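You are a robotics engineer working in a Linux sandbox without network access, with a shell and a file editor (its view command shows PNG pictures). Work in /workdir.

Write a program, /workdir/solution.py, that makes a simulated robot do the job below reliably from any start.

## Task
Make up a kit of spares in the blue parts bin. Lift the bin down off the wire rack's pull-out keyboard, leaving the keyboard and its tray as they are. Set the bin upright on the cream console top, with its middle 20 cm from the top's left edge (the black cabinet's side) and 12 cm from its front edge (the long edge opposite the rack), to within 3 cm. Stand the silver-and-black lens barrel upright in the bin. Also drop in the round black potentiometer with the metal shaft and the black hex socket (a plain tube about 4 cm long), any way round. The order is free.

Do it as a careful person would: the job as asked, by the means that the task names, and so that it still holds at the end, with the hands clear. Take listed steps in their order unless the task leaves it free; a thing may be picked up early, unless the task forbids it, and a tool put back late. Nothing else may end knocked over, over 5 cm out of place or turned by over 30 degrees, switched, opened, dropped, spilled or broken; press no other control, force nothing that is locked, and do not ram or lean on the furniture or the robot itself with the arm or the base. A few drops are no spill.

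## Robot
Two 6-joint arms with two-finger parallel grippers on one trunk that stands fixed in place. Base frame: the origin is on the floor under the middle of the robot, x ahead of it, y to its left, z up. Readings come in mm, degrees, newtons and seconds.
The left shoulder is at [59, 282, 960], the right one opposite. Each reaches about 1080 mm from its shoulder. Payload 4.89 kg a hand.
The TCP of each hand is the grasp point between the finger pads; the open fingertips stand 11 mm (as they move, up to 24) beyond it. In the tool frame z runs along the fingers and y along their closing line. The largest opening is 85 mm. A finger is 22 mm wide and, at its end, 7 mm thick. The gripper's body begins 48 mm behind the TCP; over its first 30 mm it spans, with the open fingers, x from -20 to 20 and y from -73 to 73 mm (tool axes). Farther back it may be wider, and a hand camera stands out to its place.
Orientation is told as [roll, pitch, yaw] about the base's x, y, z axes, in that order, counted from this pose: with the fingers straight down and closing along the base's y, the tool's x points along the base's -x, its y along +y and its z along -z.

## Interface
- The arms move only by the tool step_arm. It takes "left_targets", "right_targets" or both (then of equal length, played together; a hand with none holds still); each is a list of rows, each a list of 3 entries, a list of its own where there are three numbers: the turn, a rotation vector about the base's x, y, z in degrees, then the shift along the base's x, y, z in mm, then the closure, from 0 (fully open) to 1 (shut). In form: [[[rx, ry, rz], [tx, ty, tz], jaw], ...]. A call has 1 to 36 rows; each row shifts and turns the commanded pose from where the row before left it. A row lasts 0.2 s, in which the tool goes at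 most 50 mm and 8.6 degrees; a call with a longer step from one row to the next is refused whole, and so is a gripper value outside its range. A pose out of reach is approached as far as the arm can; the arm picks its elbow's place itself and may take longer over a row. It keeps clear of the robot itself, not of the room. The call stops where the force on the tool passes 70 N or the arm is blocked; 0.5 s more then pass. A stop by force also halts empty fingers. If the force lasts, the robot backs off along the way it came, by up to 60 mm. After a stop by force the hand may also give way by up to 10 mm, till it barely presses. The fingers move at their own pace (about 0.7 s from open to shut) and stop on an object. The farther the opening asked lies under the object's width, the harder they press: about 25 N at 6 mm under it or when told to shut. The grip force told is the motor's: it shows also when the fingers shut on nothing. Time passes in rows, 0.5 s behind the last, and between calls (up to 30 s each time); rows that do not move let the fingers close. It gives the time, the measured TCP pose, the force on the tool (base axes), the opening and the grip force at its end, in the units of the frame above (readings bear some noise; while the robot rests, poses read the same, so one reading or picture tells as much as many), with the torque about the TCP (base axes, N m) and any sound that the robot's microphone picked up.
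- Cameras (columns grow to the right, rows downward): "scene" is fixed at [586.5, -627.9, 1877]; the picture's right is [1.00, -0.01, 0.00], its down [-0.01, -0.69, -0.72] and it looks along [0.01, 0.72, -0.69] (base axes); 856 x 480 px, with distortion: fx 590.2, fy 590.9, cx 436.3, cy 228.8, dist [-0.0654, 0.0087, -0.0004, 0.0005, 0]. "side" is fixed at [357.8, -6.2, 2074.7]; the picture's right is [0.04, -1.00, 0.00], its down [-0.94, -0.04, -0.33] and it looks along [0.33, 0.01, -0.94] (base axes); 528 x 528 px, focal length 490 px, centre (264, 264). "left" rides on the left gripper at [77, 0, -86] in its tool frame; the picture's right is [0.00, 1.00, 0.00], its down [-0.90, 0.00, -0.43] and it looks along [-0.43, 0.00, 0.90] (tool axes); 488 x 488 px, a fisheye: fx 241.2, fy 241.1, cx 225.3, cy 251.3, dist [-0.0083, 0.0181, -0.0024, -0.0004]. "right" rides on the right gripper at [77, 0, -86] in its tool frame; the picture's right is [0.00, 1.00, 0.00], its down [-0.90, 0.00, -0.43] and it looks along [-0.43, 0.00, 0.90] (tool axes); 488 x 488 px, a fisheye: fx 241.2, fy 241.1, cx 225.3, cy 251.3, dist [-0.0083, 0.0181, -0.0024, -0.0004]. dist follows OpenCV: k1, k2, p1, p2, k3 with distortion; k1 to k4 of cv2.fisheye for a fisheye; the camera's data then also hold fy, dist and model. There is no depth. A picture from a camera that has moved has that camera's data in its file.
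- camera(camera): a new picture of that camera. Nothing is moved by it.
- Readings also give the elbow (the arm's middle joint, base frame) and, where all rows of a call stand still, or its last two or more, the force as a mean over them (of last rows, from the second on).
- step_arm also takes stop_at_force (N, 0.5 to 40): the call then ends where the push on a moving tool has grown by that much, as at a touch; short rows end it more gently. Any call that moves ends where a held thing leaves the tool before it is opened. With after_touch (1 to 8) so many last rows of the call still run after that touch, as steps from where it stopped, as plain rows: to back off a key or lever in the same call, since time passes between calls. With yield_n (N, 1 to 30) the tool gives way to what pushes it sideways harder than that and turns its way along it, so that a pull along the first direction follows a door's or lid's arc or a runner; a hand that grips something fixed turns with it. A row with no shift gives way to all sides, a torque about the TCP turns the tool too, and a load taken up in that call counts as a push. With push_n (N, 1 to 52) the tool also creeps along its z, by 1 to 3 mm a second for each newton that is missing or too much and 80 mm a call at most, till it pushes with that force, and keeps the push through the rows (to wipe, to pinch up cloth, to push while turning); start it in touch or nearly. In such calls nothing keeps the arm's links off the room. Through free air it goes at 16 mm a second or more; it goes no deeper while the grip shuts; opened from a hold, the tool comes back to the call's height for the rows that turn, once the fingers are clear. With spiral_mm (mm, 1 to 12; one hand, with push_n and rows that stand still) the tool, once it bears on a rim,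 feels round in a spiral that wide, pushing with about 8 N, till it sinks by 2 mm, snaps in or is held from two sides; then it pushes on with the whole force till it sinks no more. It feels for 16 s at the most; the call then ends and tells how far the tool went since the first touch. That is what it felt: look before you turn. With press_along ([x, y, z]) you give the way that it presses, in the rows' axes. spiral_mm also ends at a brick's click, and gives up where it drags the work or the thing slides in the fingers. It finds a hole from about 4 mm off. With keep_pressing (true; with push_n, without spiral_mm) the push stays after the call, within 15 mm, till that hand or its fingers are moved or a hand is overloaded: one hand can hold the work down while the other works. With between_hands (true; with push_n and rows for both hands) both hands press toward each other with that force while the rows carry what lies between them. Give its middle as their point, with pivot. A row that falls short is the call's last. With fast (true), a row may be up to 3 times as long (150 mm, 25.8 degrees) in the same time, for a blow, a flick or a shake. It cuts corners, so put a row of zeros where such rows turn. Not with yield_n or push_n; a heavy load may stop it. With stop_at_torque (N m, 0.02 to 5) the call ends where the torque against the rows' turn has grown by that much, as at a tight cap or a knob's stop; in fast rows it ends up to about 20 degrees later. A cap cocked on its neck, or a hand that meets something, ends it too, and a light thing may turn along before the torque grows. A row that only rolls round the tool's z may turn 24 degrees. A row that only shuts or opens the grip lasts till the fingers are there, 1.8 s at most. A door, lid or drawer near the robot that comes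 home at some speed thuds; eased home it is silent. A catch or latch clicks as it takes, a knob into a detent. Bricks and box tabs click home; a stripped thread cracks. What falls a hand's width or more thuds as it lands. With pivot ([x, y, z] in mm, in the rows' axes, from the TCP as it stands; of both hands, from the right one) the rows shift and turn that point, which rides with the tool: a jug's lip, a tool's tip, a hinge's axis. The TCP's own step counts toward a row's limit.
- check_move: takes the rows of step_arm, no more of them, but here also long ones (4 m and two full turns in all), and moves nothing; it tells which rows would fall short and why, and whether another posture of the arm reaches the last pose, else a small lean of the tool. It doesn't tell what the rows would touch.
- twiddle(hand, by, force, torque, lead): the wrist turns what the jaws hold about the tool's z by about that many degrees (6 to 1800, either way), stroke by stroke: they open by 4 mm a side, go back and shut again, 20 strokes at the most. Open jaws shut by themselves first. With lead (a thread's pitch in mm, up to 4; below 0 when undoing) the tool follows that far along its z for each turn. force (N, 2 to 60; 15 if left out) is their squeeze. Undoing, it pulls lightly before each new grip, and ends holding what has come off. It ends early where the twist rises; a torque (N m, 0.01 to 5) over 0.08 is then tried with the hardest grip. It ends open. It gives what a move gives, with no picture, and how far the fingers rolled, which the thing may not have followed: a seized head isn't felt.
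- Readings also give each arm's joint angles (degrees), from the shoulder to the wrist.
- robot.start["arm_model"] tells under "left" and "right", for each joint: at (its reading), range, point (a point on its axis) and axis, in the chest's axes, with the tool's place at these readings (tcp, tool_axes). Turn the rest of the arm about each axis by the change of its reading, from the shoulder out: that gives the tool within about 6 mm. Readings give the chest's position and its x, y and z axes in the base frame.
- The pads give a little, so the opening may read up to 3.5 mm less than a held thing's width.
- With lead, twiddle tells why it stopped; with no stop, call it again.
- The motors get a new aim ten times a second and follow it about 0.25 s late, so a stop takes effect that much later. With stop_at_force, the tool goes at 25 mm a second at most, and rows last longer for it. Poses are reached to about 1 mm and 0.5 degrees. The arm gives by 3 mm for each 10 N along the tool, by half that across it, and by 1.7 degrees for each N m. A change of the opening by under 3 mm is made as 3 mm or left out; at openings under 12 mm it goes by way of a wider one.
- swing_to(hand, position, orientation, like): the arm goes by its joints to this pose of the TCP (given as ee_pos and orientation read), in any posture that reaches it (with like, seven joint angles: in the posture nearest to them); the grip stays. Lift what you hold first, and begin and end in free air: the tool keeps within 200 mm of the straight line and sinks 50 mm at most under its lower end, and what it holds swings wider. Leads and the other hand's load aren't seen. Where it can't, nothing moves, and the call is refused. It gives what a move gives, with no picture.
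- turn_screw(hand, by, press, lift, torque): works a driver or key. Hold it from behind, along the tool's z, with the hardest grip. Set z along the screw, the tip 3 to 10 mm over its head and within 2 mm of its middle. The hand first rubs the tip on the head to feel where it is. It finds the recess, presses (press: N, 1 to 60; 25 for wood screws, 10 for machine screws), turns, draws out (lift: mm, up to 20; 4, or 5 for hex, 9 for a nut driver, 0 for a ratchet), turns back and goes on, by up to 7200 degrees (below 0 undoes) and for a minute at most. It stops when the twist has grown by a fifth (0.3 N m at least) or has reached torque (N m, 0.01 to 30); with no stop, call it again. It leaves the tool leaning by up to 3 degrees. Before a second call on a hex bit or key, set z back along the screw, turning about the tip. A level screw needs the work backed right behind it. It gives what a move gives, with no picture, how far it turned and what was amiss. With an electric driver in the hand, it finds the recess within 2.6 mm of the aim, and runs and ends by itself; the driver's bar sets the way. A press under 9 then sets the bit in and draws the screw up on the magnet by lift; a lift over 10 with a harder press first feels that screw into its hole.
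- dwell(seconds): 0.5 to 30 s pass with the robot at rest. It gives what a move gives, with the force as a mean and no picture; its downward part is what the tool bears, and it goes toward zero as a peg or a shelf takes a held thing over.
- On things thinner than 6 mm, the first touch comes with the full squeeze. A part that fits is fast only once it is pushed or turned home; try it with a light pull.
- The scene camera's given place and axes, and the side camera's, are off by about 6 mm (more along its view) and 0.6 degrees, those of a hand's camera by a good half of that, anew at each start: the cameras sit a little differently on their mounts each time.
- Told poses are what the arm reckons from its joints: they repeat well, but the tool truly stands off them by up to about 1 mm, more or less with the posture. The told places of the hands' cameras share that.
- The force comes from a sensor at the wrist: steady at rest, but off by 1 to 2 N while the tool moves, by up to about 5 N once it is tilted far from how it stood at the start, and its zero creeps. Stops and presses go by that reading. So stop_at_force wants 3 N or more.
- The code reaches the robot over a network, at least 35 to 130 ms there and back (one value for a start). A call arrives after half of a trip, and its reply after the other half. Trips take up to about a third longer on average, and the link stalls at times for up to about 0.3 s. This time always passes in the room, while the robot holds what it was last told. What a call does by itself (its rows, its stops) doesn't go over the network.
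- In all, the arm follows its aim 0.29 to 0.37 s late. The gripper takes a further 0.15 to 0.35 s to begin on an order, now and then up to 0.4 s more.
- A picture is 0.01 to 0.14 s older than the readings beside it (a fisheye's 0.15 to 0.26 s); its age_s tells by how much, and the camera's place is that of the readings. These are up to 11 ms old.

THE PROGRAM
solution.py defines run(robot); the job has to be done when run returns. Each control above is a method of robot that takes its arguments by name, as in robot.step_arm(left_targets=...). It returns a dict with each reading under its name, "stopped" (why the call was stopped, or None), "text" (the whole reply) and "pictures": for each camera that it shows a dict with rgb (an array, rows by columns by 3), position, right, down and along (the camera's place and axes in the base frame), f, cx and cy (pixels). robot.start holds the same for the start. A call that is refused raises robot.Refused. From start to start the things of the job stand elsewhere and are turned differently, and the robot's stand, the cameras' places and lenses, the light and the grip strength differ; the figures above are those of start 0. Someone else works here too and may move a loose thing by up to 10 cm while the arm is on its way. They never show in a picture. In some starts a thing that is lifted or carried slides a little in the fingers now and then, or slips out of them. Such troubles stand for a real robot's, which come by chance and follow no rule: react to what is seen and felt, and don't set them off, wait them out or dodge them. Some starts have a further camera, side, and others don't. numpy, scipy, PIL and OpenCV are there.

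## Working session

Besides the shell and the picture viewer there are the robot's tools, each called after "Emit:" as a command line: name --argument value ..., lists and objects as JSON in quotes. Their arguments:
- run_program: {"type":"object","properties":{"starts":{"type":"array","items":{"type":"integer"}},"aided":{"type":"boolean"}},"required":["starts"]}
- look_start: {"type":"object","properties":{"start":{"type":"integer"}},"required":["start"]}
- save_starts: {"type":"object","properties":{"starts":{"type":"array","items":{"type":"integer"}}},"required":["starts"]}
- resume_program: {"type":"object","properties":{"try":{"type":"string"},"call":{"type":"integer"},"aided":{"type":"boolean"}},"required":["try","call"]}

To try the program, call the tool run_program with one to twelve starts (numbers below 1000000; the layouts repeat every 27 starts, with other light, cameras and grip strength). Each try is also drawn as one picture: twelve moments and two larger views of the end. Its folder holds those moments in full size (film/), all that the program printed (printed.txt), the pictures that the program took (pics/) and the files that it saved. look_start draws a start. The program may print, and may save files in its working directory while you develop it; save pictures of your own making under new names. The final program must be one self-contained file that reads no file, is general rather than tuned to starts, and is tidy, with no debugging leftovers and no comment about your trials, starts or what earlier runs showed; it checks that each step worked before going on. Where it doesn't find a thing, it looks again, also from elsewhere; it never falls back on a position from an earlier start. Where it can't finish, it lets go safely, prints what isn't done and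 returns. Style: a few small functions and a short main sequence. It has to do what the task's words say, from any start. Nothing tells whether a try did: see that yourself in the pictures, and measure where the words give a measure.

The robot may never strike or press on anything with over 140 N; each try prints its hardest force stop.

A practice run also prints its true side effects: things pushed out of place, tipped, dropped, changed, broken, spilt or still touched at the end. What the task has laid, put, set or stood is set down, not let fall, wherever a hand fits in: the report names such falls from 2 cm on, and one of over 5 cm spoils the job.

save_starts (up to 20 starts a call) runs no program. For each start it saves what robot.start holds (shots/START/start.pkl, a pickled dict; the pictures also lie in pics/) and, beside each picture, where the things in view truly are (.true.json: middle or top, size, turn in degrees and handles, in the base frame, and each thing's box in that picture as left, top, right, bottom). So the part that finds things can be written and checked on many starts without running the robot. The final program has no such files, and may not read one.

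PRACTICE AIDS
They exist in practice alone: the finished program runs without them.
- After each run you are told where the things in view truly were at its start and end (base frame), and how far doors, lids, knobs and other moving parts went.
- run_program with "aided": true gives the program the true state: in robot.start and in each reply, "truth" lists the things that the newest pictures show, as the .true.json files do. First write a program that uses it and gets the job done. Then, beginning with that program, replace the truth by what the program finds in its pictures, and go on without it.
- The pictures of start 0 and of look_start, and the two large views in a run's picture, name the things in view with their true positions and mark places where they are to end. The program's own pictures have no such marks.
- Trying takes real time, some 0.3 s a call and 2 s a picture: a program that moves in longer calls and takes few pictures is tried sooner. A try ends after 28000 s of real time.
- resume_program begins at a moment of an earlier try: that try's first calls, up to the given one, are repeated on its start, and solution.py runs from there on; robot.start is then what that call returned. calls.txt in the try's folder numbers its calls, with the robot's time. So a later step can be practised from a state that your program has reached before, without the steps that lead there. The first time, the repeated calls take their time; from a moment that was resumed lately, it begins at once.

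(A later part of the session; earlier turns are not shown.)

Emit:
run_program --starts '[77,78,79,80,81,82]'

```text
start 77: the program ran to its end; ended at 338 s after 150 calls; force stops 0; side effects: none; picture: runs/020_start77/film.png
truly, at the start (base frame, mm): parts bin top [789.0, 82.0, 1240.0], turned -45.0 degrees; console top top [580.0, 14.0, 920.0], turned -45.0 degrees; focus lens middle [620.0, 124.0, 943.0], turned 106.0 degrees; ten turn potentiometer middle [844.0, -108.0, 931.0], turned -70.0 degrees; hex socket middle [794.0, -109.0, 927.0], turned 80.0 degrees; tray keyboard escape key middle [718.0, 261.0, 1237.0], slid to -0.0 (shut 0.0, open 3.0); tray keyboard space key middle [740.0, 95.0, 1229.0], slid to -0.0 (shut 0.0, open 3.0); monitor menu button middle [772.0, 337.0, 1372.0], slid to -0.0 (shut 0.0, open 2.0); monitor minus button middle [789.0, 320.0, 1372.0], slid to -0.0 (shut 0.0, open 2.0); monitor plus button middle [807.0, 302.0, 1372.0], slid to -0.0 (shut 0.0, open 2.0); monitor size button middle [825.0, 284.0, 1372.0], slid to -0.0 (shut 0.0, open 2.0); keyboard tray middle [789.0, 54.0, 1195.0], slid to 200.0 (shut 0.0, open 200.0); monitor okay button middle [844.0, 266.0, 1372.0], slid to -0.0 (shut 0.0, open 2.0); steel tweezers middle [716.0, 254.0, 923.0], turned -45.0 degrees; tape measure middle [712.0, -151.0, 958.0], turned -45.0 degrees; tweezer leg middle [716.0, 261.0, 923.0], turned to -0.0 degrees (shut 0.0, open 4.0)
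truly, at the end (base frame, mm): parts bin top [474.0, 51.0, 924.0], turned -45.0 degrees; console top top [580.0, 14.0, 920.0], turned -45.0 degrees; focus lens middle [443.0, 75.0, 947.0], turned 127.0 degrees; ten turn potentiometer middle [465.0, 13.0, 935.0], turned 116.0 degrees; hex socket middle [520.0, 45.0, 931.0], turned 42.0 degrees; right cabinet door middle [484.0, 730.0, 1331.0], turned to 0.0 degrees (shut 0.0, open 96.0); cabinet handle middle [340.0, 822.0, 1266.0], turned to -0.0 degrees (shut 0.0, open 80.0); monitor menu button middle [772.0, 337.0, 1372.0], slid to -0.0 (shut 0.0, open 2.0); tray keyboard escape key middle [718.0, 261.0, 1237.0], slid to -0.0 (shut 0.0, open 3.0); monitor minus button middle [789.0, 320.0, 1372.0], slid to -0.0 (shut 0.0, open 2.0)
truly, parts that move: tray keyboard escape key slides from 0 (shut) to 3 (open) mm: -0 at the start, -0 to -0 on the way, -0 at the end; tray keyboard space key slides from 0 (shut) to 3 (open) mm: -0 at the start, -0 to -0 on the way, -0 at the end; monitor menu button slides from 0 (shut) to 2 (open) mm: -0 at the start, -0 to -0 on the way, -0 at the end; monitor minus button slides from 0 (shut) to 2 (open) mm: -0 at the start, -0 to -0 on the way, -0 at the end; monitor plus button slides from 0 (shut) to 2 (open) mm: -0 at the start, -0 to -0 on the way, -0 at the end; monitor size button slides from 0 (shut) to 2 (open) mm: -0 at the start, -0 to -0 on the way, -0 at the end; keyboard tray slides from 0 (shut) to 200 (open) mm: 200 at the start, 200 to 200 on the way, 200 at the end; monitor okay button slides from 0 (shut) to 2 (open) mm: -0 at the start, -0 to -0 on the way, -0 at the end
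The kit is made up.

start 78: the program ran to its end; ended at 322 s after 150 calls; force stops 0; side effects: none; picture: runs/020_start78/film.png
truly, at the start (base frame, mm): parts bin top [825.0, 118.0, 1240.0], turned -45.0 degrees; console top top [615.0, 49.0, 920.0], turned -45.0 degrees; focus lens middle [552.0, -62.0, 943.0], turned -121.0 degrees; ten turn potentiometer middle [879.0, -73.0, 931.0], turned -70.0 degrees; hex socket middle [829.0, -74.0, 927.0], turned 80.0 degrees
truly, at the end (base frame, mm): parts bin top [510.0, 85.0, 924.0], turned -45.0 degrees; console top top [615.0, 49.0, 920.0], turned -45.0 degrees; focus lens middle [481.0, 113.0, 947.0], turned -121.0 degrees; ten turn potentiometer middle [488.0, 66.0, 936.0], turned 11.0 degrees; hex socket middle [559.0, 78.0, 931.0], turned 40.0 degrees; right cabinet door middle [520.0, 765.0, 1331.0], turned to 0.0 degrees (shut 0.0, open 96.0); cabinet handle middle [375.0, 858.0, 1266.0], turned to -0.0 degrees (shut 0.0, open 80.0); tray keyboard escape key middle [753.0, 296.0, 1237.0], slid to -0.0 (shut 0.0, open 3.0); monitor menu button middle [807.0, 373.0, 1372.0], slid to -0.0 (shut 0.0, open 2.0)
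truly, parts that move: tray keyboard space key slides from 0 (shut) to 3 (open) mm: -0 at the start, -0 to 0.1 on the way, -0 at the end; fuse case lid turns from 0 (shut) to 160 (open) degrees: -0 at the start, -0 to -0 on the way, -0 at the end; keyboard tray slides from 0 (shut) to 200 (open) mm: 200 at the start, 200 to 200 on the way, 200 at the end; tray keyboard escape key slides from 0 (shut) to 3 (open) mm: -0 at the start, -0 to -0 on the way, -0 at the end; tip box lid turns from 0 (shut) to 150 (open) degrees: -0 at the start, -0 to -0 on the way, -0 at the end; right cabinet door turns from 0 (shut) to 96 (open) degrees: 0 at the start, 0 to 0 on the way, 0 at the end; cabinet handle turns from 0 (shut) to 80 (open) degrees: -0 at the start, -0 to -0 on the way, -0 at the end; monitor menu button slides from 0 (shut) to 2 (open) mm: -0 at the start, -0 to -0 on the way, -0 at the end
The kit is made up.

start 79: the program ran to its end; ended at 338 s after 150 calls; force stops 0; side effects: none; picture: runs/020_start79/film.png
truly, at the start (base frame, mm): parts bin top [860.0, 153.0, 1240.0], turned -45.0 degrees; console top top [651.0, 85.0, 920.0], turned -45.0 degrees; focus lens middle [641.0, -82.0, 943.0], turned 107.0 degrees; ten turn potentiometer middle [914.0, -37.0, 931.0], turned -70.0 degrees; hex socket middle [864.0, -38.0, 927.0], turned 80.0 degrees; tray keyboard escape key middle [788.0, 331.0, 1237.0], slid to -0.0 (shut 0.0, open 3.0); tray keyboard space key middle [810.0, 165.0, 1229.0], slid to -0.0 (shut 0.0, open 3.0); monitor menu button middle [843.0, 408.0, 1372.0], slid to -0.0 (shut 0.0, open 2.0); keyboard tray middle [859.0, 124.0, 1195.0], slid to 200.0 (shut 0.0, open 200.0); monitor minus button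 middle [860.0, 391.0, 1372.0], slid to -0.0 (shut 0.0, open 2.0); monitor plus button middle [878.0, 373.0, 1372.0], slid to -0.0 (shut 0.0, open 2.0); tray keyboard middle [890.0, 146.0, 1217.0], turned -45.0 degrees; fuse case lid middle [735.0, 106.0, 932.0], turned to -0.0 degrees (shut 0.0, open 160.0); steel tweezers middle [787.0, 324.0, 923.0], turned -45.0 degrees; micro fuse middle [723.0, 97.0, 927.0], turned -107.0 degrees; tweezer leg middle [787.0, 331.0, 923.0], turned to -0.0 degrees (shut 0.0, open 4.0)
truly, at the end (base frame, mm): parts bin top [545.0, 120.0, 924.0], turned -45.0 degrees; console top top [651.0, 85.0, 920.0], turned -45.0 degrees; focus lens middle [516.0, 149.0, 947.0], turned 148.0 degrees; ten turn potentiometer middle [550.0, 64.0, 936.0], turned 119.0 degrees; hex socket middle [592.0, 116.0, 931.0], turned 41.0 degrees; right cabinet door middle [555.0, 800.0, 1331.0], turned to 0.0 degrees (shut 0.0, open 96.0); cabinet handle middle [410.0, 893.0, 1266.0], turned to -0.0 degrees (shut 0.0, open 80.0)
truly, parts that move: tray keyboard escape key slides from 0 (shut) to 3 (open) mm: -0 at the start, -0 to -0 on the way, -0 at the end; tray keyboard space key slides from 0 (shut) to 3 (open) mm: -0 at the start, -0 to -0 on the way, -0 at the end; monitor menu button slides from 0 (shut) to 2 (open) mm: -0 at the start, -0 to -0 on the way, -0 at the end; keyboard tray slides from 0 (shut) to 200 (open) mm: 200 at the start, 200 to 200 on the way, 200 at the end; monitor minus button slides from 0 (shut) to 2 (open) mm: -0 at the start, -0 to -0 on the way, -0 at the end; monitor plus button slides from 0 (shut) to 2 (open) mm: -0 at the start, -0 to -0 on the way, -0 at the end; fuse case lid turns from 0 (shut) to 160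 (open) degrees: -0 at the start, -0 to -0 on the way, -0 at the end; tweezer leg turns from 0 (shut) to 4 (open) degrees: -0 at the start, -0 to -0 on the way, -0 at the end
The kit is made up.

start 80: the program ran to its end; ended at 329 s after 146 calls; force stops 0; side effects: none; picture: runs/020_start80/film.png
truly, at the start (base frame, mm): parts bin top [824.0, 188.0, 1240.0], turned -45.0 degrees; console top top [615.0, 120.0, 920.0], turned -45.0 degrees; focus lens middle [556.0, 5.0, 943.0], turned -74.0 degrees; ten turn potentiometer middle [879.0, -2.0, 931.0], turned -70.0 degrees; hex socket middle [829.0, -3.0, 927.0], turned 80.0 degrees; tape measure middle [747.0, -45.0, 958.0], turned -45.0 degrees; record sheet middle [742.0, -61.0, 920.0], its own corners [[634.0, -59.0, 920.0], [733.0, -169.0, 920.0], [851.0, -62.0, 920.0], [752.0, 48.0, 921.0]], 100% lying open
truly, at the end (base frame, mm): parts bin top [508.0, 156.0, 924.0], turned -45.0 degrees; console top top [615.0, 120.0, 920.0], turned -45.0 degrees; focus lens middle [480.0, 184.0, 947.0], turned -53.0 degrees; ten turn potentiometer middle [513.0, 158.0, 936.0], turned -129.0 degrees; hex socket middle [557.0, 152.0, 931.0], turned 42.0 degrees; right cabinet door middle [520.0, 836.0, 1331.0], turned to 0.0 degrees (shut 0.0, open 96.0); tray keyboard escape key middle [753.0, 367.0, 1237.0], slid to -0.0 (shut 0.0, open 3.0); monitor menu button middle [807.0, 443.0, 1372.0], slid to -0.0 (shut 0.0, open 2.0); monitor minus button middle [825.0, 426.0, 1372.0], slid to -0.0 (shut 0.0, open 2.0)
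truly, parts that move: tray keyboard space key slides from 0 (shut) to 3 (open) mm: -0 at the start, -0 to -0 on the way, -0 at the end; fuse case lid turns from 0 (shut) to 160 (open) degrees: -0 at the start, -0 to -0 on the way, -0 at the end; keyboard tray slides from 0 (shut) to 200 (open) mm: 200 at the start, 200 to 200 on the way, 200 at the end; tip box lid turns from 0 (shut) to 150 (open) degrees: -0 at the start, -0 to -0 on the way, -0 at the end; tray keyboard escape key slides from 0 (shut) to 3 (open) mm: -0 at the start, -0 to -0 on the way, -0 at the end; right cabinet door turns from 0 (shut) to 96 (open) degrees: 0 at the start, 0 to 0 on the way, 0 at the end; monitor menu button slides from 0 (shut) to 2 (open) mm: -0 at the start, -0 to -0 on the way, -0 at the end; monitor minus button slides from 0 (shut) to 2 (open) mm: -0 at the start, -0 to -0 on the way, -0 at the end
The kit is made up.

start 81: the program ran to its end; ended at 333 s after 148 calls; force stops 0; side effects: none; picture: runs/020_start81/film.png
truly, at the start (base frame, mm): parts bin top [860.0, 83.0, 1240.0], turned -45.0 degrees; console top top [651.0, 14.0, 920.0], turned -45.0 degrees; focus lens middle [639.0, -46.0, 943.0], turned -58.0 degrees; ten turn potentiometer middle [914.0, -108.0, 931.0], turned -70.0 degrees; hex socket middle [864.0, -109.0, 927.0], turned 80.0 degrees; tray keyboard escape key middle [788.0, 261.0, 1237.0], slid to -0.0 (shut 0.0, open 3.0); tray keyboard space key middle [810.0, 95.0, 1229.0], slid to -0.0 (shut 0.0, open 3.0); monitor menu button middle [843.0, 337.0, 1372.0], slid to -0.0 (shut 0.0, open 2.0); monitor minus button middle [860.0, 320.0, 1372.0], slid to -0.0 (shut 0.0, open 2.0); monitor plus button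 middle [878.0, 302.0, 1372.0], slid to -0.0 (shut 0.0, open 2.0); monitor size button middle [896.0, 284.0, 1372.0], slid to -0.0 (shut 0.0, open 2.0); steel tweezers middle [787.0, 254.0, 923.0], turned -45.0 degrees; tweezer leg middle [787.0, 261.0, 923.0], turned to -0.0 degrees (shut 0.0, open 4.0); black spudger middle [800.0, 276.0, 922.0], turned -34.0 degrees; keyboard tray middle [859.0, 54.0, 1195.0], slid to 200.0 (shut 0.0, open 200.0); monitor okay button middle [914.0, 266.0, 1372.0], slid to -0.0 (shut 0.0, open 2.0)
truly, at the end (base frame, mm): parts bin top [543.0, 50.0, 924.0], turned -45.0 degrees; console top top [651.0, 14.0, 920.0], turned -45.0 degrees; focus lens middle [515.0, 79.0, 947.0], turned 2.0 degrees; ten turn potentiometer middle [561.0, 36.0, 936.0], turned -141.0 degrees; hex socket middle [606.0, 26.0, 931.0], turned -18.0 degrees; right cabinet door middle [555.0, 730.0, 1331.0], turned to 0.0 degrees (shut 0.0, open 96.0); cabinet handle middle [410.0, 822.0, 1266.0], turned to -0.0 degrees (shut 0.0, open 80.0)
truly, parts that move: tray keyboard escape key slides from 0 (shut) to 3 (open) mm: -0 at the start, -0 to -0 on the way, -0 at the end; tray keyboard space key slides from 0 (shut) to 3 (open) mm: -0 at the start, -0 to -0 on the way, -0 at the end; monitor menu button slides from 0 (shut) to 2 (open) mm: -0 at the start, -0 to -0 on the way, -0 at the end; monitor minus button slides from 0 (shut) to 2 (open) mm: -0 at the start, -0 to -0 on the way, -0 at the end; monitor plus button slides from 0 (shut) to 2 (open) mm: -0 at the start, -0 to -0 on the way, -0 at the end; monitor size button slides from 0 (shut) to 2 (open) mm: -0 at the start, -0 to -0 on the way, -0 at the end; tweezer leg turns from 0 (shut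) to 4 (open) degrees: -0 at the start, -0 to -0 on the way, -0 at the end; keyboard tray slides from 0 (shut) to 200 (open) mm: 200 at the start, 200 to 200 on the way, 200 at the end
The kit is made up.

start 82: the program ran to its end; ended at 322 s after 151 calls; force stops 0; side effects: none; picture: runs/020_start82/film.png
truly, at the start (base frame, mm): parts bin top [825.0, 118.0, 1240.0], turned -45.0 degrees; console top top [615.0, 49.0, 920.0], turned -45.0 degrees; focus lens middle [579.0, 168.0, 943.0], turned 132.0 degrees; ten turn potentiometer middle [879.0, -73.0, 931.0], turned -70.0 degrees; hex socket middle [829.0, -74.0, 927.0], turned 80.0 degrees; tray keyboard escape key middle [753.0, 296.0, 1237.0], slid to -0.0 (shut 0.0, open 3.0); tray keyboard space key middle [775.0, 130.0, 1229.0], slid to -0.0 (shut 0.0, open 3.0); monitor menu button middle [807.0, 373.0, 1372.0], slid to -0.0 (shut 0.0, open 2.0); monitor minus button middle [825.0, 355.0, 1372.0], slid to -0.0 (shut 0.0, open 2.0); monitor plus button middle [842.0, 338.0, 1372.0], slid to -0.0 (shut 0.0, open 2.0); keyboard tray middle [824.0, 89.0, 1195.0], slid to 200.0 (shut 0.0, open 200.0); monitor size button middle [860.0, 320.0, 1372.0], slid to -0.0 (shut 0.0, open 2.0); tray keyboard middle [855.0, 111.0, 1217.0], turned -45.0 degrees; steel tweezers middle [751.0, 289.0, 923.0], turned -45.0 degrees; tweezer leg middle [751.0, 296.0, 923.0], turned to -0.0 degrees (shut 0.0, open 4.0); monitor okay button middle [879.0, 301.0, 1372.0], slid to -0.0 (shut 0.0, open 2.0)
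truly, at the end (base frame, mm): parts bin top [508.0, 86.0, 924.0], turned -45.0 degrees; console top top [615.0, 49.0, 920.0], turned -45.0 degrees; focus lens middle [479.0, 113.0, 947.0], turned 152.0 degrees; ten turn potentiometer middle [515.0, 31.0, 936.0], turned 119.0 degrees; hex socket middle [557.0, 80.0, 931.0], turned 41.0 degrees; right cabinet door middle [520.0, 765.0, 1331.0], turned to 0.0 degrees (shut 0.0, open 96.0); cabinet handle middle [375.0, 858.0, 1266.0], turned to -0.0 degrees (shut 0.0, open 80.0); tray keyboard escape key middle [753.0, 296.0, 1237.0], slid to -0.0 (shut 0.0, open 3.0); monitor menu button middle [807.0, 373.0, 1372.0], slid to -0.0 (shut 0.0, open 2.0)
truly, parts that move: tray keyboard escape key slides from 0 (shut) to 3 (open) mm: -0 at the start, -0 to -0 on the way, -0 at the end; tray keyboard space key slides from 0 (shut) to 3 (open) mm: -0 at the start, -0 to -0 on the way, -0 at the end; monitor menu button slides from 0 (shut) to 2 (open) mm: -0 at the start, -0 to -0 on the way, -0 at the end; monitor minus button slides from 0 (shut) to 2 (open) mm: -0 at the start, -0 to -0 on the way, -0 at the end; monitor plus button slides from 0 (shut) to 2 (open) mm: -0 at the start, -0 to -0 on the way, -0 at the end; keyboard tray slides from 0 (shut) to 200 (open) mm: 200 at the start, 200 to 200 on the way, 200 at the end; monitor size button slides from 0 (shut) to 2 (open) mm: -0 at the start, -0 to -0 on the way, -0 at the end; tweezer leg turns from 0 (shut) to 4 (open) degrees: -0 at the start, -0 to -0 on the way, -0 at the end
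The kit is made up.
```

Emit:
run_program --starts '[83,84,85,86,87,88,89,90,91,92]'

```text
start 83: the program ran to its end; ended at 323 s after 146 calls; force stops 0; side effects: none; picture: runs/021_start83/film.png
truly, at the start (base frame, mm): parts bin top [790.0, 83.0, 1240.0], turned -45.0 degrees; console top top [580.0, 14.0, 920.0], turned -45.0 degrees; focus lens middle [593.0, -117.0, 943.0], turned -178.0 degrees; ten turn potentiometer middle [844.0, -108.0, 931.0], turned -70.0 degrees; hex socket middle [794.0, -109.0, 927.0], turned 80.0 degrees; tape measure middle [712.0, -151.0, 958.0], turned -45.0 degrees; record sheet middle [707.0, -167.0, 920.0], its own corners [[598.0, -165.0, 920.0], [697.0, -275.0, 920.0], [816.0, -168.0, 920.0], [717.0, -58.0, 921.0]], 100% lying open; gauge bar middle [797.0, -270.0, 922.0], turned -125.0 degrees; keyboard tray middle [789.0, 54.0, 1195.0], slid to 200.0 (shut 0.0, open 200.0); tray keyboard space key middle [740.0, 95.0, 1229.0], slid to -0.0 (shut 0.0, open 3.0); steel straightedge middle [835.0, -279.0, 923.0], turned -125.0 degrees
truly, at the end (base frame, mm): parts bin top [472.0, 49.0, 924.0], turned -45.0 degrees; console top top [580.0, 14.0, 920.0], turned -45.0 degrees; focus lens middle [442.0, 77.0, 947.0], turned -138.0 degrees; ten turn potentiometer middle [450.0, 29.0, 936.0], turned 12.0 degrees; hex socket middle [518.0, 47.0, 931.0], turned 42.0 degrees; right cabinet door middle [484.0, 730.0, 1331.0], turned to 0.0 degrees (shut 0.0, open 96.0); cabinet handle middle [340.0, 822.0, 1266.0], turned to -0.0 degrees (shut 0.0, open 80.0); monitor menu button middle [772.0, 337.0, 1372.0], slid to -0.0 (shut 0.0, open 2.0); tray keyboard escape key middle [718.0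, 261.0, 1237.0], slid to -0.0 (shut 0.0, open 3.0); monitor minus button middle [789.0, 320.0, 1372.0], slid to -0.0 (shut 0.0, open 2.0)
truly, parts that move: keyboard tray slides from 0 (shut) to 200 (open) mm: 200 at the start, 200 to 200 on the way, 200 at the end; tray keyboard space key slides from 0 (shut) to 3 (open) mm: -0 at the start, -0 to -0 on the way, -0 at the end; fuse case lid turns from 0 (shut) to 160 (open) degrees: -0 at the start, -0 to -0 on the way, -0 at the end; tip box lid turns from 0 (shut) to 150 (open) degrees: -0 at the start, -0 to -0 on the way, -0 at the end; tray keyboard escape key slides from 0 (shut) to 3 (open) mm: -0 at the start, -0 to -0 on the way, -0 at the end; right cabinet door turns from 0 (shut) to 96 (open) degrees: 0 at the start, 0 to 0 on the way, 0 at the end; cabinet handle turns from 0 (shut) to 80 (open) degrees: -0 at the start, -0 to -0 on the way, -0 at the end; monitor menu button slides from 0 (shut) to 2 (open) mm: -0 at the start, -0 to -0 on the way, -0 at the end
The kit is made up.

start 84: the program ran to its end; ended at 313 s after 142 calls; force stops 0; side effects: none; picture: runs/021_start84/film.png
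truly, at the start (base frame, mm): parts bin top [790.0, 82.0, 1240.0], turned -45.0 degrees; console top top [580.0, 14.0, 920.0], turned -45.0 degrees; focus lens middle [613.0, 141.0, 943.0], turned -78.0 degrees; ten turn potentiometer middle [844.0, -108.0, 931.0], turned -70.0 degrees; hex socket middle [794.0, -109.0, 927.0], turned 80.0 degrees; tape measure middle [712.0, -151.0, 958.0], turned -45.0 degrees; record sheet middle [707.0, -167.0, 920.0], its own corners [[598.0, -165.0, 920.0], [697.0, -275.0, 920.0], [816.0, -168.0, 920.0], [717.0, -58.0, 921.0]], 100% lying open; gauge bar middle [797.0, -270.0, 922.0], turned -125.0 degrees; keyboard tray middle [789.0, 54.0, 1195.0], slid to 200.0 (shut 0.0, open 200.0); tray keyboard space key middle [740.0, 95.0, 1229.0], slid to -0.0 (shut 0.0, open 3.0); steel straightedge middle [835.0, -279.0, 923.0], turned -125.0 degrees
truly, at the end (base frame, mm): parts bin top [475.0, 48.0, 924.0], turned -45.0 degrees; console top top [580.0, 14.0, 920.0], turned -45.0 degrees; focus lens middle [445.0, 74.0, 947.0], turned -59.0 degrees; ten turn potentiometer middle [493.0, 38.0, 936.0], turned -128.0 degrees; hex socket middle [539.0, 24.0, 931.0], turned -14.0 degrees; right cabinet door middle [484.0, 730.0, 1331.0], turned to 0.0 degrees (shut 0.0, open 96.0); cabinet handle middle [340.0, 822.0, 1266.0], turned to -0.0 degrees (shut 0.0, open 80.0); monitor menu button middle [772.0, 337.0, 1372.0], slid to -0.0 (shut 0.0, open 2.0); tray keyboard escape key middle [718.0, 261.0, 1237.0], slid to -0.0 (shut 0.0, open 3.0); monitor minus button middle [789.0, 320.0, 1372.0], slid to -0.0 (shut 0.0, open 2.0)
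truly, parts that move: keyboard tray slides from 0 (shut) to 200 (open) mm: 200 at the start, 200 to 200 on the way, 200 at the end; tray keyboard space key slides from 0 (shut) to 3 (open) mm: -0 at the start, -0 to -0 on the way, -0 at the end; fuse case lid turns from 0 (shut) to 160 (open) degrees: -0 at the start, -0 to -0 on the way, -0 at the end; tip box lid turns from 0 (shut) to 150 (open) degrees: -0 at the start, -0 to -0 on the way, -0 at the end; tray keyboard escape key slides from 0 (shut) to 3 (open) mm: -0 at the start, -0 to -0 on the way, -0 at the end; right cabinet door turns from 0 (shut) to 96 (open) degrees: 0 at the start, 0 to 0 on the way, 0 at the end; cabinet handle turns from 0 (shut) to 80 (open) degrees: -0 at the start, -0 to -0 on the way, -0 at the end; monitor menu button slides from 0 (shut) to 2 (open) mm: -0 at the start, -0 to -0 on the way, -0 at the end
The kit is made up.

start 85: the program ran to its end; ended at 321 s after 150 calls; force stops 0; side effects: none; picture: runs/021_start85/film.png
truly, at the start (base frame, mm): parts bin top [717.0, -500.0, 1240.0], turned -90.0 degrees; console top top [520.0, -400.0, 920.0], turned -90.0 degrees; focus lens middle [582.0, -331.0, 943.0], turned 136.0 degrees; ten turn potentiometer middle [620.0, -673.0, 931.0], turned -115.0 degrees; hex socket middle [584.0, -638.0, 927.0], turned 35.0 degrees; cabinet handle middle [922.0, 341.0, 1266.0], turned to -0.0 degrees (shut 0.0, open 80.0)
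truly, at the end (base frame, mm): parts bin top [472.0, -296.0, 924.0], turned -90.0 degrees; console top top [520.0, -400.0, 920.0], turned -90.0 degrees; focus lens middle [470.0, -253.0, 947.0], turned -144.0 degrees; ten turn potentiometer middle [471.0, -297.0, 936.0], turned -166.0 degrees; hex socket middle [500.0, -331.0, 931.0], turned 17.0 degrees; tray keyboard space key middle [690.0, -456.0, 1229.0], slid to -0.0 (shut 0.0, open 3.0); keyboard tray middle [695.0, -520.0, 1195.0], slid to 200.0 (shut 0.0, open 200.0); tray keyboard enter key middle [728.0, -577.0, 1232.0], slid to -0.0 (shut 0.0, open 3.0); tray keyboard middle [733.0, -526.0, 1217.0], turned -90.0 degrees
truly, parts that move: cabinet handle turns from 0 (shut) to 80 (open) degrees: -0 at the start, -0 to -0 on the way, -0 at the end; tray keyboard space key slides from 0 (shut) to 3 (open) mm: -0 at the start, -0 to -0 on the way, -0 at the end; keyboard tray slides from 0 (shut) to 200 (open) mm: 200 at the start, 200 to 200 on the way, 200 at the end; fuse case lid turns from 0 (shut) to 160 (open) degrees: -0 at the start, -0 to -0 on the way, -0 at the end; tray keyboard escape key slides from 0 (shut) to 3 (open) mm: -0 at the start, -0 to -0 on the way, -0 at the end; tip box lid turns from 0 (shut) to 150 (open) degrees: -0 at the start, -0 to -0 on the way, -0 at the end; tweezer leg turns from 0 (shut) to 4 (open) degrees: -0 at the start, -0 to -0 on the way, -0 at the end; tape hook slides from 0 (shut) to 280 (open) mm: 0 at the start, 0 to 0 on the way, 0 at the end
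The kit is made up.

start 86: the program ran to its end; ended at 321 s after 148 calls; force stops 0; side effects: none; picture: runs/021_start86/film.png
truly, at the start (base frame, mm): parts bin top [791.0, 154.0, 1240.0], turned -45.0 degrees; console top top [580.0, 85.0, 920.0], turned -45.0 degrees; focus lens middle [586.0, 243.0, 943.0], turned 75.0 degrees; ten turn potentiometer middle [844.0, -37.0, 931.0], turned -70.0 degrees; hex socket middle [794.0, -38.0, 927.0], turned 80.0 degrees; tape measure middle [712.0, -80.0, 958.0], turned -45.0 degrees; record sheet middle [707.0, -96.0, 920.0], its own corners [[598.0, -95.0, 920.0], [697.0, -205.0, 920.0], [816.0, -98.0, 920.0], [717.0, 12.0, 921.0]], 100% lying open; gauge bar middle [797.0, -200.0, 922.0], turned -125.0 degrees
truly, at the end (base frame, mm): parts bin top [472.0, 122.0, 924.0], turned -45.0 degrees; console top top [580.0, 85.0, 920.0], turned -45.0 degrees; focus lens middle [442.0, 146.0, 947.0], turned 75.0 degrees; ten turn potentiometer middle [450.0, 101.0, 936.0], turned 10.0 degrees; hex socket middle [519.0, 116.0, 931.0], turned 41.0 degrees; right cabinet door middle [484.0, 800.0, 1331.0], turned to 0.0 degrees (shut 0.0, open 96.0); tray keyboard escape key middle [718.0, 331.0, 1237.0], slid to -0.0 (shut 0.0, open 3.0); monitor menu button middle [772.0, 408.0, 1372.0], slid to -0.0 (shut 0.0, open 2.0); monitor minus button middle [789.0, 391.0, 1372.0], slid to -0.0 (shut 0.0, open 2.0); cabinet handle middle [340.0, 893.0, 1266.0], turned to -0.0 degrees (shut 0.0, open 80.0); monitor plus button middle [807.0, 373.0, 1372.0], slid to -0.0 (shut 0.0, open 2.0)
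truly, parts that move: tray keyboard space key slides from 0 (shut) to 3 (open) mm: -0 at the start, -0 to -0 on the way, -0 at the end; fuse case lid turns from 0 (shut) to 160 (open) degrees: -0 at the start, -0 to -0 on the way, -0 at the end; keyboard tray slides from 0 (shut) to 200 (open) mm: 200 at the start, 200 to 200 on the way, 200 at the end; tray keyboard escape key slides from 0 (shut) to 3 (open) mm: -0 at the start, -0 to -0 on the way, -0 at the end; tip box lid turns from 0 (shut) to 150 (open) degrees: -0 at the start, -0 to -0 on the way, -0 at the end; right cabinet door turns from 0 (shut) to 96 (open) degrees: 0 at the start, 0 to 0 on the way, 0 at the end; monitor menu button slides from 0 (shut) to 2 (open) mm: -0 at the start, -0 to -0 on the way, -0 at the end; monitor minus button slides from 0 (shut) to 2 (open) mm: -0 at the start, -0 to -0 on the way, -0 at the end
The kit is made up.

start 87: the program ran to its end; ended at 325 s after 149 calls; force stops 0; side effects: none; picture: runs/021_start87/film.png
truly, at the start (base frame, mm): parts bin top [790.0, 153.0, 1240.0], turned -45.0 degrees; console top top [580.0, 85.0, 920.0], turned -45.0 degrees; focus lens middle [545.0, 202.0, 943.0], turned -134.0 degrees; ten turn potentiometer middle [844.0, -37.0, 931.0], turned -70.0 degrees; hex socket middle [794.0, -38.0, 927.0], turned 80.0 degrees; tape measure middle [712.0, -80.0, 958.0], turned -45.0 degrees; record sheet middle [707.0, -96.0, 920.0], its own corners [[598.0, -95.0, 920.0], [697.0, -205.0, 920.0], [816.0, -98.0, 920.0], [717.0, 12.0, 921.0]], 100% lying open; gauge bar middle [797.0, -200.0, 922.0], turned -125.0 degrees
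truly, at the end (base frame, mm): parts bin top [474.0, 124.0, 924.0], turned -45.0 degrees; console top top [580.0, 85.0, 920.0], turned -45.0 degrees; focus lens middle [444.0, 151.0, 947.0], turned -94.0 degrees; ten turn potentiometer middle [491.0, 111.0, 936.0], turned -139.0 degrees; hex socket middle [536.0, 101.0, 931.0], turned -15.0 degrees; right cabinet door middle [484.0, 800.0, 1331.0], turned to 0.0 degrees (shut 0.0, open 96.0); tray keyboard escape key middle [718.0, 331.0, 1237.0], slid to -0.0 (shut 0.0, open 3.0); monitor minus button middle [789.0, 391.0, 1372.0], slid to -0.0 (shut 0.0, open 2.0); cabinet handle middle [340.0, 893.0, 1266.0], turned to -0.0 degrees (shut 0.0, open 80.0); monitor plus button middle [807.0, 373.0, 1372.0], slid to -0.0 (shut 0.0, open 2.0)
truly, parts that move: tray keyboard space key slides from 0 (shut) to 3 (open) mm: -0 at the start, -0 to -0 on the way, -0 at the end; fuse case lid turns from 0 (shut) to 160 (open) degrees: -0 at the start, -0 to -0 on the way, -0 at the end; keyboard tray slides from 0 (shut) to 200 (open) mm: 200 at the start, 200 to 200 on the way, 200 at the end; tray keyboard escape key slides from 0 (shut) to 3 (open) mm: -0 at the start, -0 to -0 on the way, -0 at the end; tip box lid turns from 0 (shut) to 150 (open) degrees: -0 at the start, -0 to -0 on the way, -0 at the end; right cabinet door turns from 0 (shut) to 96 (open) degrees: 0 at the start, 0 to 0 on the way, 0 at the end; monitor minus button slides from 0 (shut) to 2 (open) mm: -0 at the start, -0 to -0 on the way, -0 at the end; cabinet handle turns from 0 (shut) to 80 (open) degrees: -0 at the start, -0 to -0 on the way, -0 at the end
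The kit is made up.

start 88: the program ran to its end; ended at 359 s after 167 calls; force stops 0; side effects: none; picture: runs/021_start88/film.png
truly, at the start (base frame, mm): parts bin top [825.0, 118.0, 1240.0], turned -45.0 degrees; console top top [615.0, 49.0, 920.0], turned -45.0 degrees; focus lens middle [598.0, -68.0, 943.0], turned 82.0 degrees; ten turn potentiometer middle [879.0, -73.0, 931.0], turned -70.0 degrees; hex socket middle [829.0, -74.0, 927.0], turned 80.0 degrees; tape measure middle [747.0, -116.0, 958.0], turned -45.0 degrees; record sheet middle [742.0, -132.0, 920.0], its own corners [[634.0, -130.0, 920.0], [733.0, -240.0, 920.0], [851.0, -133.0, 920.0], [752.0, -23.0, 921.0]], 100% lying open; gauge bar middle [833.0, -235.0, 922.0], turned -125.0 degrees
truly, at the end (base frame, mm): parts bin top [510.0, 86.0, 924.0], turned -45.0 degrees; console top top [615.0, 49.0, 920.0], turned -45.0 degrees; focus lens middle [482.0, 115.0, 947.0], turned 142.0 degrees; ten turn potentiometer middle [489.0, 65.0, 936.0], turned 11.0 degrees; hex socket middle [560.0, 77.0, 931.0], turned 23.0 degrees; right cabinet door middle [520.0, 765.0, 1331.0], turned to 0.0 degrees (shut 0.0, open 96.0); cabinet handle middle [375.0, 858.0, 1266.0], turned to -0.0 degrees (shut 0.0, open 80.0); tray keyboard escape key middle [753.0, 296.0, 1237.0], slid to -0.0 (shut 0.0, open 3.0); monitor menu button middle [807.0, 373.0, 1372.0], slid to -0.0 (shut 0.0, open 2.0)
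truly, parts that move: tray keyboard space key slides from 0 (shut) to 3 (open) mm: -0 at the start, -0 to 0.4 on the way, -0 at the end; fuse case lid turns from 0 (shut) to 160 (open) degrees: -0 at the start, -0 to -0 on the way, -0 at the end; keyboard tray slides from 0 (shut) to 200 (open) mm: 200 at the start, 200 to 200 on the way, 200 at the end; tip box lid turns from 0 (shut) to 150 (open) degrees: -0 at the start, -0 to -0 on the way, -0 at the end; tray keyboard escape key slides from 0 (shut) to 3 (open) mm: -0 at the start, -0 to -0 on the way, -0 at the end; right cabinet door turns from 0 (shut) to 96 (open) degrees: 0 at the start, 0 to 0 on the way, 0 at the end; cabinet handle turns from 0 (shut) to 80 (open) degrees: -0 at the start, -0 to -0 on the way, -0 at the end; monitor menu button slides from 0 (shut) to 2 (open) mm: -0 at the start, -0 to -0 on the way, -0 at the end
Looking again: the socket did not come up.
The kit is made up.

start 89: the program ran to its end; ended at 348 s after 153 calls; force stops 0; side effects: none; picture: runs/021_start89/film.png
truly, at the start (base frame, mm): parts bin top [825.0, 189.0, 1240.0], turned -45.0 degrees; console top top [615.0, 120.0, 920.0], turned -45.0 degrees; focus lens middle [623.0, 40.0, 943.0], turned 109.0 degrees; ten turn potentiometer middle [879.0, -2.0, 931.0], turned -70.0 degrees; hex socket middle [829.0, -3.0, 927.0], turned 80.0 degrees; tape measure middle [747.0, -45.0, 958.0], turned -45.0 degrees; record sheet middle [742.0, -61.0, 920.0], its own corners [[634.0, -59.0, 920.0], [733.0, -169.0, 920.0], [851.0, -62.0, 920.0], [752.0, 48.0, 921.0]], 100% lying open
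truly, at the end (base frame, mm): parts bin top [510.0, 157.0, 924.0], turned -45.0 degrees; console top top [615.0, 120.0, 920.0], turned -45.0 degrees; focus lens middle [481.0, 185.0, 947.0], turned -167.0 degrees; ten turn potentiometer middle [487.0, 138.0, 935.0], turned 11.0 degrees; hex socket middle [558.0, 154.0, 931.0], turned 41.0 degrees; right cabinet door middle [520.0, 836.0, 1331.0], turned to 0.0 degrees (shut 0.0, open 96.0); tray keyboard escape key middle [753.0, 367.0, 1237.0], slid to -0.0 (shut 0.0, open 3.0); monitor menu button middle [807.0, 443.0, 1372.0], slid to -0.0 (shut 0.0, open 2.0); monitor minus button middle [825.0, 426.0, 1372.0], slid to -0.0 (shut 0.0, open 2.0)
truly, parts that move: tray keyboard space key slides from 0 (shut) to 3 (open) mm: -0 at the start, -0 to -0 on the way, -0 at the end; fuse case lid turns from 0 (shut) to 160 (open) degrees: -0 at the start, -0 to -0 on the way, -0 at the end; keyboard tray slides from 0 (shut) to 200 (open) mm: 200 at the start, 200 to 200 on the way, 200 at the end; tray keyboard escape key slides from 0 (shut) to 3 (open) mm: -0 at the start, -0 to -0 on the way, -0 at the end; tip box lid turns from 0 (shut) to 150 (open) degrees: -0 at the start, -0 to -0 on the way, -0 at the end; right cabinet door turns from 0 (shut) to 96 (open) degrees: 0 at the start, 0 to 0 on the way, 0 at the end; monitor menu button slides from 0 (shut) to 2 (open) mm: -0 at the start, -0 to -0 on the way, -0 at the end; monitor minus button slides from 0 (shut) to 2 (open) mm: -0 at the start, -0 to -0 on the way, -0 at the end
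The kit is made up.

start 90: the program ran to its end; ended at 306 s after 147 calls; force stops 0; side effects: none; picture: runs/021_start90/film.png
truly, at the start (base frame, mm): parts bin top [791.0, 84.0, 1240.0], turned -45.0 degrees; console top top [580.0, 14.0, 920.0], turned -45.0 degrees; focus lens middle [547.0, -158.0, 943.0], turned 69.0 degrees; ten turn potentiometer middle [844.0, -108.0, 931.0], turned -70.0 degrees; hex socket middle [794.0, -109.0, 927.0], turned 80.0 degrees; tray keyboard escape key middle [718.0, 261.0, 1237.0], slid to -0.0 (shut 0.0, open 3.0); tray keyboard space key middle [740.0, 95.0, 1229.0], slid to -0.0 (shut 0.0, open 3.0); monitor menu button middle [772.0, 337.0, 1372.0], slid to -0.0 (shut 0.0, open 2.0); monitor minus button middle [789.0, 320.0, 1372.0], slid to -0.0 (shut 0.0, open 2.0); monitor plus button middle [807.0, 302.0, 1372.0], slid to -0.0 (shut 0.0, open 2.0); monitor size button middle [825.0, 284.0, 1372.0], slid to -0.0 (shut 0.0, open 2.0); keyboard tray middle [789.0, 54.0, 1195.0], slid to 200.0 (shut 0.0, open 200.0); monitor okay button middle [844.0, 266.0, 1372.0], slid to -0.0 (shut 0.0, open 2.0); steel tweezers middle [716.0, 254.0, 923.0], turned -45.0 degrees; tape measure middle [712.0, -151.0, 958.0], turned -45.0 degrees; tweezer leg middle [716.0, 261.0, 923.0], turned to -0.0 degrees (shut 0.0, open 4.0)
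truly, at the end (base frame, mm): parts bin top [471.0, 52.0, 924.0], turned -44.0 degrees; console top top [580.0, 14.0, 920.0], turned -45.0 degrees; focus lens middle [440.0, 82.0, 947.0], turned 129.0 degrees; ten turn potentiometer middle [485.0, 37.0, 936.0], turned -140.0 degrees; hex socket middle [533.0, 30.0, 931.0], turned -13.0 degrees; right cabinet door middle [484.0, 730.0, 1331.0], turned to 0.0 degrees (shut 0.0, open 96.0); cabinet handle middle [340.0, 822.0, 1266.0], turned to -0.0 degrees (shut 0.0, open 80.0); monitor menu button middle [772.0, 337.0, 1372.0], slid to -0.0 (shut 0.0, open 2.0); tray keyboard escape key middle [718.0, 261.0, 1237.0], slid to -0.0 (shut 0.0, open 3.0); monitor minus button middle [789.0, 320.0, 1372.0], slid to -0.0 (shut 0.0, open 2.0)
truly, parts that move: tray keyboard escape key slides from 0 (shut) to 3 (open) mm: -0 at the start, -0 to -0 on the way, -0 at the end; tray keyboard space key slides from 0 (shut) to 3 (open) mm: -0 at the start, -0 to -0 on the way, -0 at the end; monitor menu button slides from 0 (shut) to 2 (open) mm: -0 at the start, -0 to -0 on the way, -0 at the end; monitor minus button slides from 0 (shut) to 2 (open) mm: -0 at the start, -0 to -0 on the way, -0 at the end; monitor plus button slides from 0 (shut) to 2 (open) mm: -0 at the start, -0 to -0 on the way, -0 at the end; monitor size button slides from 0 (shut) to 2 (open) mm: -0 at the start, -0 to -0 on the way, -0 at the end; keyboard tray slides from 0 (shut) to 200 (open) mm: 200 at the start, 200 to 200 on the way, 200 at the end; monitor okay button slides from 0 (shut) to 2 (open) mm: -0 at the start, -0 to -0 on the way, -0 at the end
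The kit is made up.

start 91: the program ran to its end; ended at 370 s after 173 calls; force stops 0; side effects: none; picture: runs/021_start91/film.png
truly, at the start (base frame, mm): parts bin top [896.0, 118.0, 1240.0], turned -45.0 degrees; console top top [686.0, 49.0, 920.0], turned -45.0 degrees; focus lens middle [663.0, -38.0, 943.0], turned -5.0 degrees; ten turn potentiometer middle [950.0, -73.0, 931.0], turned -70.0 degrees; hex socket middle [900.0, -74.0, 927.0], turned 80.0 degrees; tape measure middle [818.0, -116.0, 958.0], turned -45.0 degrees
truly, at the end (base frame, mm): parts bin top [580.0, 80.0, 924.0], turned -45.0 degrees; console top top [686.0, 49.0, 920.0], turned -45.0 degrees; focus lens middle [553.0, 108.0, 947.0], turned 35.0 degrees; ten turn potentiometer middle [598.0, 65.0, 936.0], turned -140.0 degrees; hex socket middle [646.0, 58.0, 931.0], turned -4.0 degrees; right cabinet door middle [591.0, 765.0, 1331.0], turned to 0.0 degrees (shut 0.0, open 96.0); cabinet handle middle [446.0, 858.0, 1266.0], turned to -0.0 degrees (shut 0.0, open 80.0)
truly, parts that move: tray keyboard space key slides from 0 (shut) to 3 (open) mm: -0 at the start, -0 to -0 on the way, -0 at the end; fuse case lid turns from 0 (shut) to 160 (open) degrees: -0 at the start, -0 to -0 on the way, -0 at the end; keyboard tray slides from 0 (shut) to 200 (open) mm: 200 at the start, 200 to 200 on the way, 200 at the end; tray keyboard escape key slides from 0 (shut) to 3 (open) mm: -0 at the start, -0 to -0 on the way, -0 at the end; tip box lid turns from 0 (shut) to 150 (open) degrees: -0 at the start, -0 to -0 on the way, -0 at the end; right cabinet door turns from 0 (shut) to 96 (open) degrees: 0 at the start, 0 to 0 on the way, 0 at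 the end; cabinet handle turns from 0 (shut) to 80 (open) degrees: -0 at the start, -0 to -0 on the way, -0 at the end; tweezer leg turns from 0 (shut) to 4 (open) degrees: -0 at the start, -0 to -0 on the way, -0 at the end
Looking again: the socket did not come up.
The kit is made up.

start 92: the program ran to its end; ended at 328 s after 142 calls; force stops 0; side effects: none; picture: runs/021_start92/film.png
truly, at the start (base frame, mm): parts bin top [790.0, 153.0, 1240.0], turned -45.0 degrees; console top top [580.0, 85.0, 920.0], turned -45.0 degrees; focus lens middle [585.0, -7.0, 943.0], turned -164.0 degrees; ten turn potentiometer middle [844.0, -37.0, 931.0], turned -70.0 degrees; hex socket middle [794.0, -38.0, 927.0], turned 80.0 degrees; tape measure middle [712.0, -80.0, 958.0], turned -45.0 degrees; record sheet middle [707.0, -96.0, 920.0], its own corners [[598.0, -95.0, 920.0], [697.0, -205.0, 920.0], [816.0, -98.0, 920.0], [717.0, 12.0, 921.0]], 100% lying open; gauge bar middle [797.0, -200.0, 922.0], turned -125.0 degrees
truly, at the end (base frame, mm): parts bin top [474.0, 124.0, 924.0], turned -44.0 degrees; console top top [580.0, 85.0, 920.0], turned -45.0 degrees; focus lens middle [445.0, 151.0, 947.0], turned -122.0 degrees; ten turn potentiometer middle [489.0, 111.0, 936.0], turned -127.0 degrees; hex socket middle [535.0, 104.0, 931.0], turned -14.0 degrees; right cabinet door middle [484.0, 800.0, 1331.0], turned to 0.0 degrees (shut 0.0, open 96.0); tray keyboard escape key middle [718.0, 331.0, 1237.0], slid to -0.0 (shut 0.0, open 3.0); monitor menu button middle [772.0, 408.0, 1372.0], slid to -0.0 (shut 0.0, open 2.0); monitor minus button middle [789.0, 391.0, 1372.0], slid to -0.0 (shut 0.0, open 2.0);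 cabinet handle middle [340.0, 893.0, 1266.0], turned to -0.0 degrees (shut 0.0, open 80.0); monitor plus button middle [807.0, 373.0, 1372.0], slid to -0.0 (shut 0.0, open 2.0)
truly, parts that move: tray keyboard space key slides from 0 (shut) to 3 (open) mm: -0 at the start, -0 to -0 on the way, -0 at the end; fuse case lid turns from 0 (shut) to 160 (open) degrees: -0 at the start, -0 to -0 on the way, -0 at the end; keyboard tray slides from 0 (shut) to 200 (open) mm: 200 at the start, 200 to 200 on the way, 200 at the end; tip box lid turns from 0 (shut) to 150 (open) degrees: -0 at the start, -0 to -0 on the way, -0 at the end; tray keyboard escape key slides from 0 (shut) to 3 (open) mm: -0 at the start, -0 to -0 on the way, -0 at the end; right cabinet door turns from 0 (shut) to 96 (open) degrees: 0 at the start, 0 to 0 on the way, 0 at the end; monitor menu button slides from 0 (shut) to 2 (open) mm: -0 at the start, -0 to -0 on the way, -0 at the end; monitor minus button slides from 0 (shut) to 2 (open) mm: -0 at the start, -0 to -0 on the way, -0 at the end
The kit is made up.
```

```bash
cd /workdir/runs; for s in 88 91 87; do echo $s; awk '{d=$2-p; p=$2; printf "%s:%s%.1f ", $1, substr($4,1,1), d}' 021_start$s/calls.txt | cut -c1-1100; echo; done; ls 021_start88/pics | grep png | tr '\n' ' '
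```

```text
88
1:c0.1 2:c0.2 3:c0.2 4:s4.5 5:s3.2 6:c0.1 7:s3.7 8:s4.2 9:c0.2 10:s1.5 11:c0.1 12:s2.8 13:c0.1 14:s3.1 15:c0.1 16:s2.5 17:c0.2 18:s2.1 19:c0.1 20:s1.8 21:c0.1 22:s2.0 23:c0.1 24:s2.7 25:s3.1 26:c0.1 27:s11.2 28:s1.8 29:c0.1 30:s4.6 31:s1.5 32:s1.2 33:s3.8 34:s6.7 35:s4.0 36:s2.5 37:s5.1 38:s1.4 39:s1.5 40:s1.6 41:s2.3 42:s1.7 43:c0.1 44:s3.0 45:c0.1 46:s3.2 47:c0.1 48:s2.8 49:c0.1 50:s2.5 51:c0.2 52:s1.8 53:c0.1 54:s2.1 55:c0.1 56:s14.0 57:s2.1 58:c0.2 59:s4.6 60:s1.5 61:s1.1 62:s0.7 63:s3.3 64:s1.9 65:c0.2 66:s2.9 67:c0.1 68:s3.1 69:c0.1 70:s2.5 71:c0.1 72:s2.5 73:c0.1 74:s2.0 75:c0.1 76:s2.1 77:c0.2 78:s14.4 79:s1.8 80:c0.1 81:s4.6 82:s1.4 83:s1.0 84:s1.6 85:s4.1 86:s2.1 87:s5.2 88:s1.2 89:s1.3 90:s1.6 91:s1.9 92:s1.7 93:c0.2 94:s2.8 95:c0.2 96:s3.0 97:c0.1 98:s2.4 99:c0.2 100:s2.3 101:c0.1 102:s2.0 103:c0.1 104:s2.1 105:c0.2 106:s17.5 107:s1.5 108:c0.1 109:s1.0 110:s4.6 111:s1.5 112:s1.1 113:s1.5 114:s2.7 115:s7.1 116:s1.0 117:s5.1 118:s1.2 119:s1.5 120:s1.6 121:s2.5 122:s1.5 123:c0.2 124:s2.8 125:c0.2 126:s3.0 127:c0.2 128:s2.4 129:c0.2 130:s2.4 131:c0.1 132:s2.0 133:c0.1 134:s2.

91
1:c0.1 2:c0.1 3:c0.1 4:s4.7 5:s0.8 6:s3.2 7:c0.0 8:s3.7 9:s0.8 10:s4.3 11:s0.9 12:c0.0 13:s1.3 14:c0.1 15:s2.7 16:c0.0 17:s2.9 18:c0.0 19:s2.3 20:c0.1 21:s2.0 22:c0.1 23:s1.6 24:c0.1 25:s1.8 26:c0.1 27:s5.4 28:c0.1 29:s14.9 30:s1.7 31:s5.0 32:s2.5 33:c0.1 34:s0.8 35:s4.5 36:s1.4 37:s1.0 38:s3.7 39:s14.9 40:s2.9 41:s3.4 42:s5.1 43:s1.1 44:s1.3 45:s1.4 46:s4.2 47:s4.3 48:s0.8 49:c0.1 50:s2.8 51:c0.0 52:s3.0 53:c0.1 54:s2.4 55:c0.0 56:s2.2 57:c0.0 58:s1.8 59:c0.0 60:s2.1 61:c0.0 62:s14.2 63:s2.0 64:c0.1 65:s4.4 66:s1.5 67:s0.9 68:s1.3 69:s2.9 70:s1.9 71:c0.0 72:s2.8 73:c0.1 74:s3.0 75:c0.0 76:s2.4 77:s0.9 78:c0.0 79:s2.4 80:c0.0 81:s1.8 82:c0.1 83:s1.9 84:c0.1 85:s16.0 86:s1.7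 87:c0.0 88:s4.5 89:s1.5 90:s0.9 91:s1.6 92:s6.0 93:s2.1 94:s5.0 95:s1.2 96:s1.3 97:s1.4 98:s2.2 99:s1.4 100:c0.1 101:s2.8 102:c0.0 103:s3.1 104:c0.0 105:s2.4 106:c0.1 107:s2.4 108:c0.1 109:s1.7 110:c0.1 111:s1.9 112:s0.9 113:c0.0 114:s14.4 115:s0.9 116:s2.0 117:c0.0 118:s4.5 119:s1.9 120:s0.9 121:s1.6 122:s5.5 123:s2.3 124:s5.1 125:s1.1 126:s1.3 127:s1.6 128:s1.7 129:s1.5 130:c0.0 131:s2.8 132:c0.1 133:s2.9 134:c0

87
1:c0.2 2:c0.1 3:c0.1 4:s4.7 5:s3.1 6:c0.0 7:s3.5 8:s0.9 9:s4.6 10:c0.1 11:s1.4 12:c0.1 13:s2.8 14:c0.1 15:s3.0 16:c0.1 17:s2.4 18:c0.1 19:s2.1 20:c0.1 21:s1.8 22:s1.0 23:c0.1 24:s2.0 25:c0.1 26:s2.9 27:s2.9 28:c0.1 29:s13.9 30:s1.8 31:c0.1 32:s4.6 33:s1.5 34:s1.2 35:s3.7 36:s6.7 37:s4.0 38:s2.7 39:s5.2 40:s1.2 41:s1.4 42:s1.5 43:s2.1 44:s1.6 45:c0.1 46:s2.9 47:c0.1 48:s3.1 49:s1.0 50:c0.1 51:s2.5 52:c0.1 53:s2.5 54:c0.1 55:s1.9 56:s0.9 57:c0.1 58:s2.1 59:c0.1 60:s14.9 61:s1.7 62:c0.1 63:s4.6 64:s1.5 65:s1.1 66:s1.6 67:s7.7 68:s3.2 69:s5.1 70:s1.2 71:s1.3 72:s1.6 73:s2.7 74:s1.7 75:c0.1 76:s2.9 77:c0.2 78:s3.1 79:c0.1 80:s2.5 81:c0.1 82:s2.3 83:c0.1 84:s1.9 85:c0.1 86:s2.1 87:c0.1 88:s16.0 89:s1.8 90:c0.1 91:s4.6 92:s2.2 93:s1.0 94:s1.6 95:s5.4 96:s2.1 97:s5.2 98:s1.2 99:s1.3 100:s1.6 101:s1.9 102:s1.5 103:c0.1 104:s2.9 105:c0.1 106:s3.1 107:c0.1 108:s2.4 109:c0.1 110:s2.3 111:c0.1 112:s2.0 113:c0.1 114:s2.1 115:s0.9 116:c0.1 117:s15.9 118:s1.7 119:s1.6 120:c0.1 121:s4.6 122:s1.5 123:s1.1 124:s1.6 125:s3.6 126:s4.0 127:s3.1 128:s5.1 129:s1.2 130:s1.4 131:s1.6 132:s2.8 133:s1.6 134:c0.

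000_left.png 000_right.png 000_scene.png 000_side.png 001_scene.png 002_left.png 003_right.png 007_left.png 011_right.png 013_right.png 015_right.png 018_right.png 020_right.png 022_right.png 025_right.png 027_right.png 031_right.png 035_right.png 055_right.png 057_right.png 060_right.png 062_right.png 065_right.png 067_right.png 069_right.png 073_right.png 082_right.png 084_right.png 086_right.png 089_right.png 091_right.png 093_right.png 095_right.png 099_right.png 114_right.png 117_right.png 119_right.png 121_right.png 123_right.png 125_right.png 128_right.png 132_right.png 149_right.png 151_right.png 154_right.png 156_right.png 158_right.png 160_right.png 162_right.png 166_right.png 182_right.png 185_right.png 188_right.png 190_right.png 192_right.png 194_right.png 196_right.png 
```

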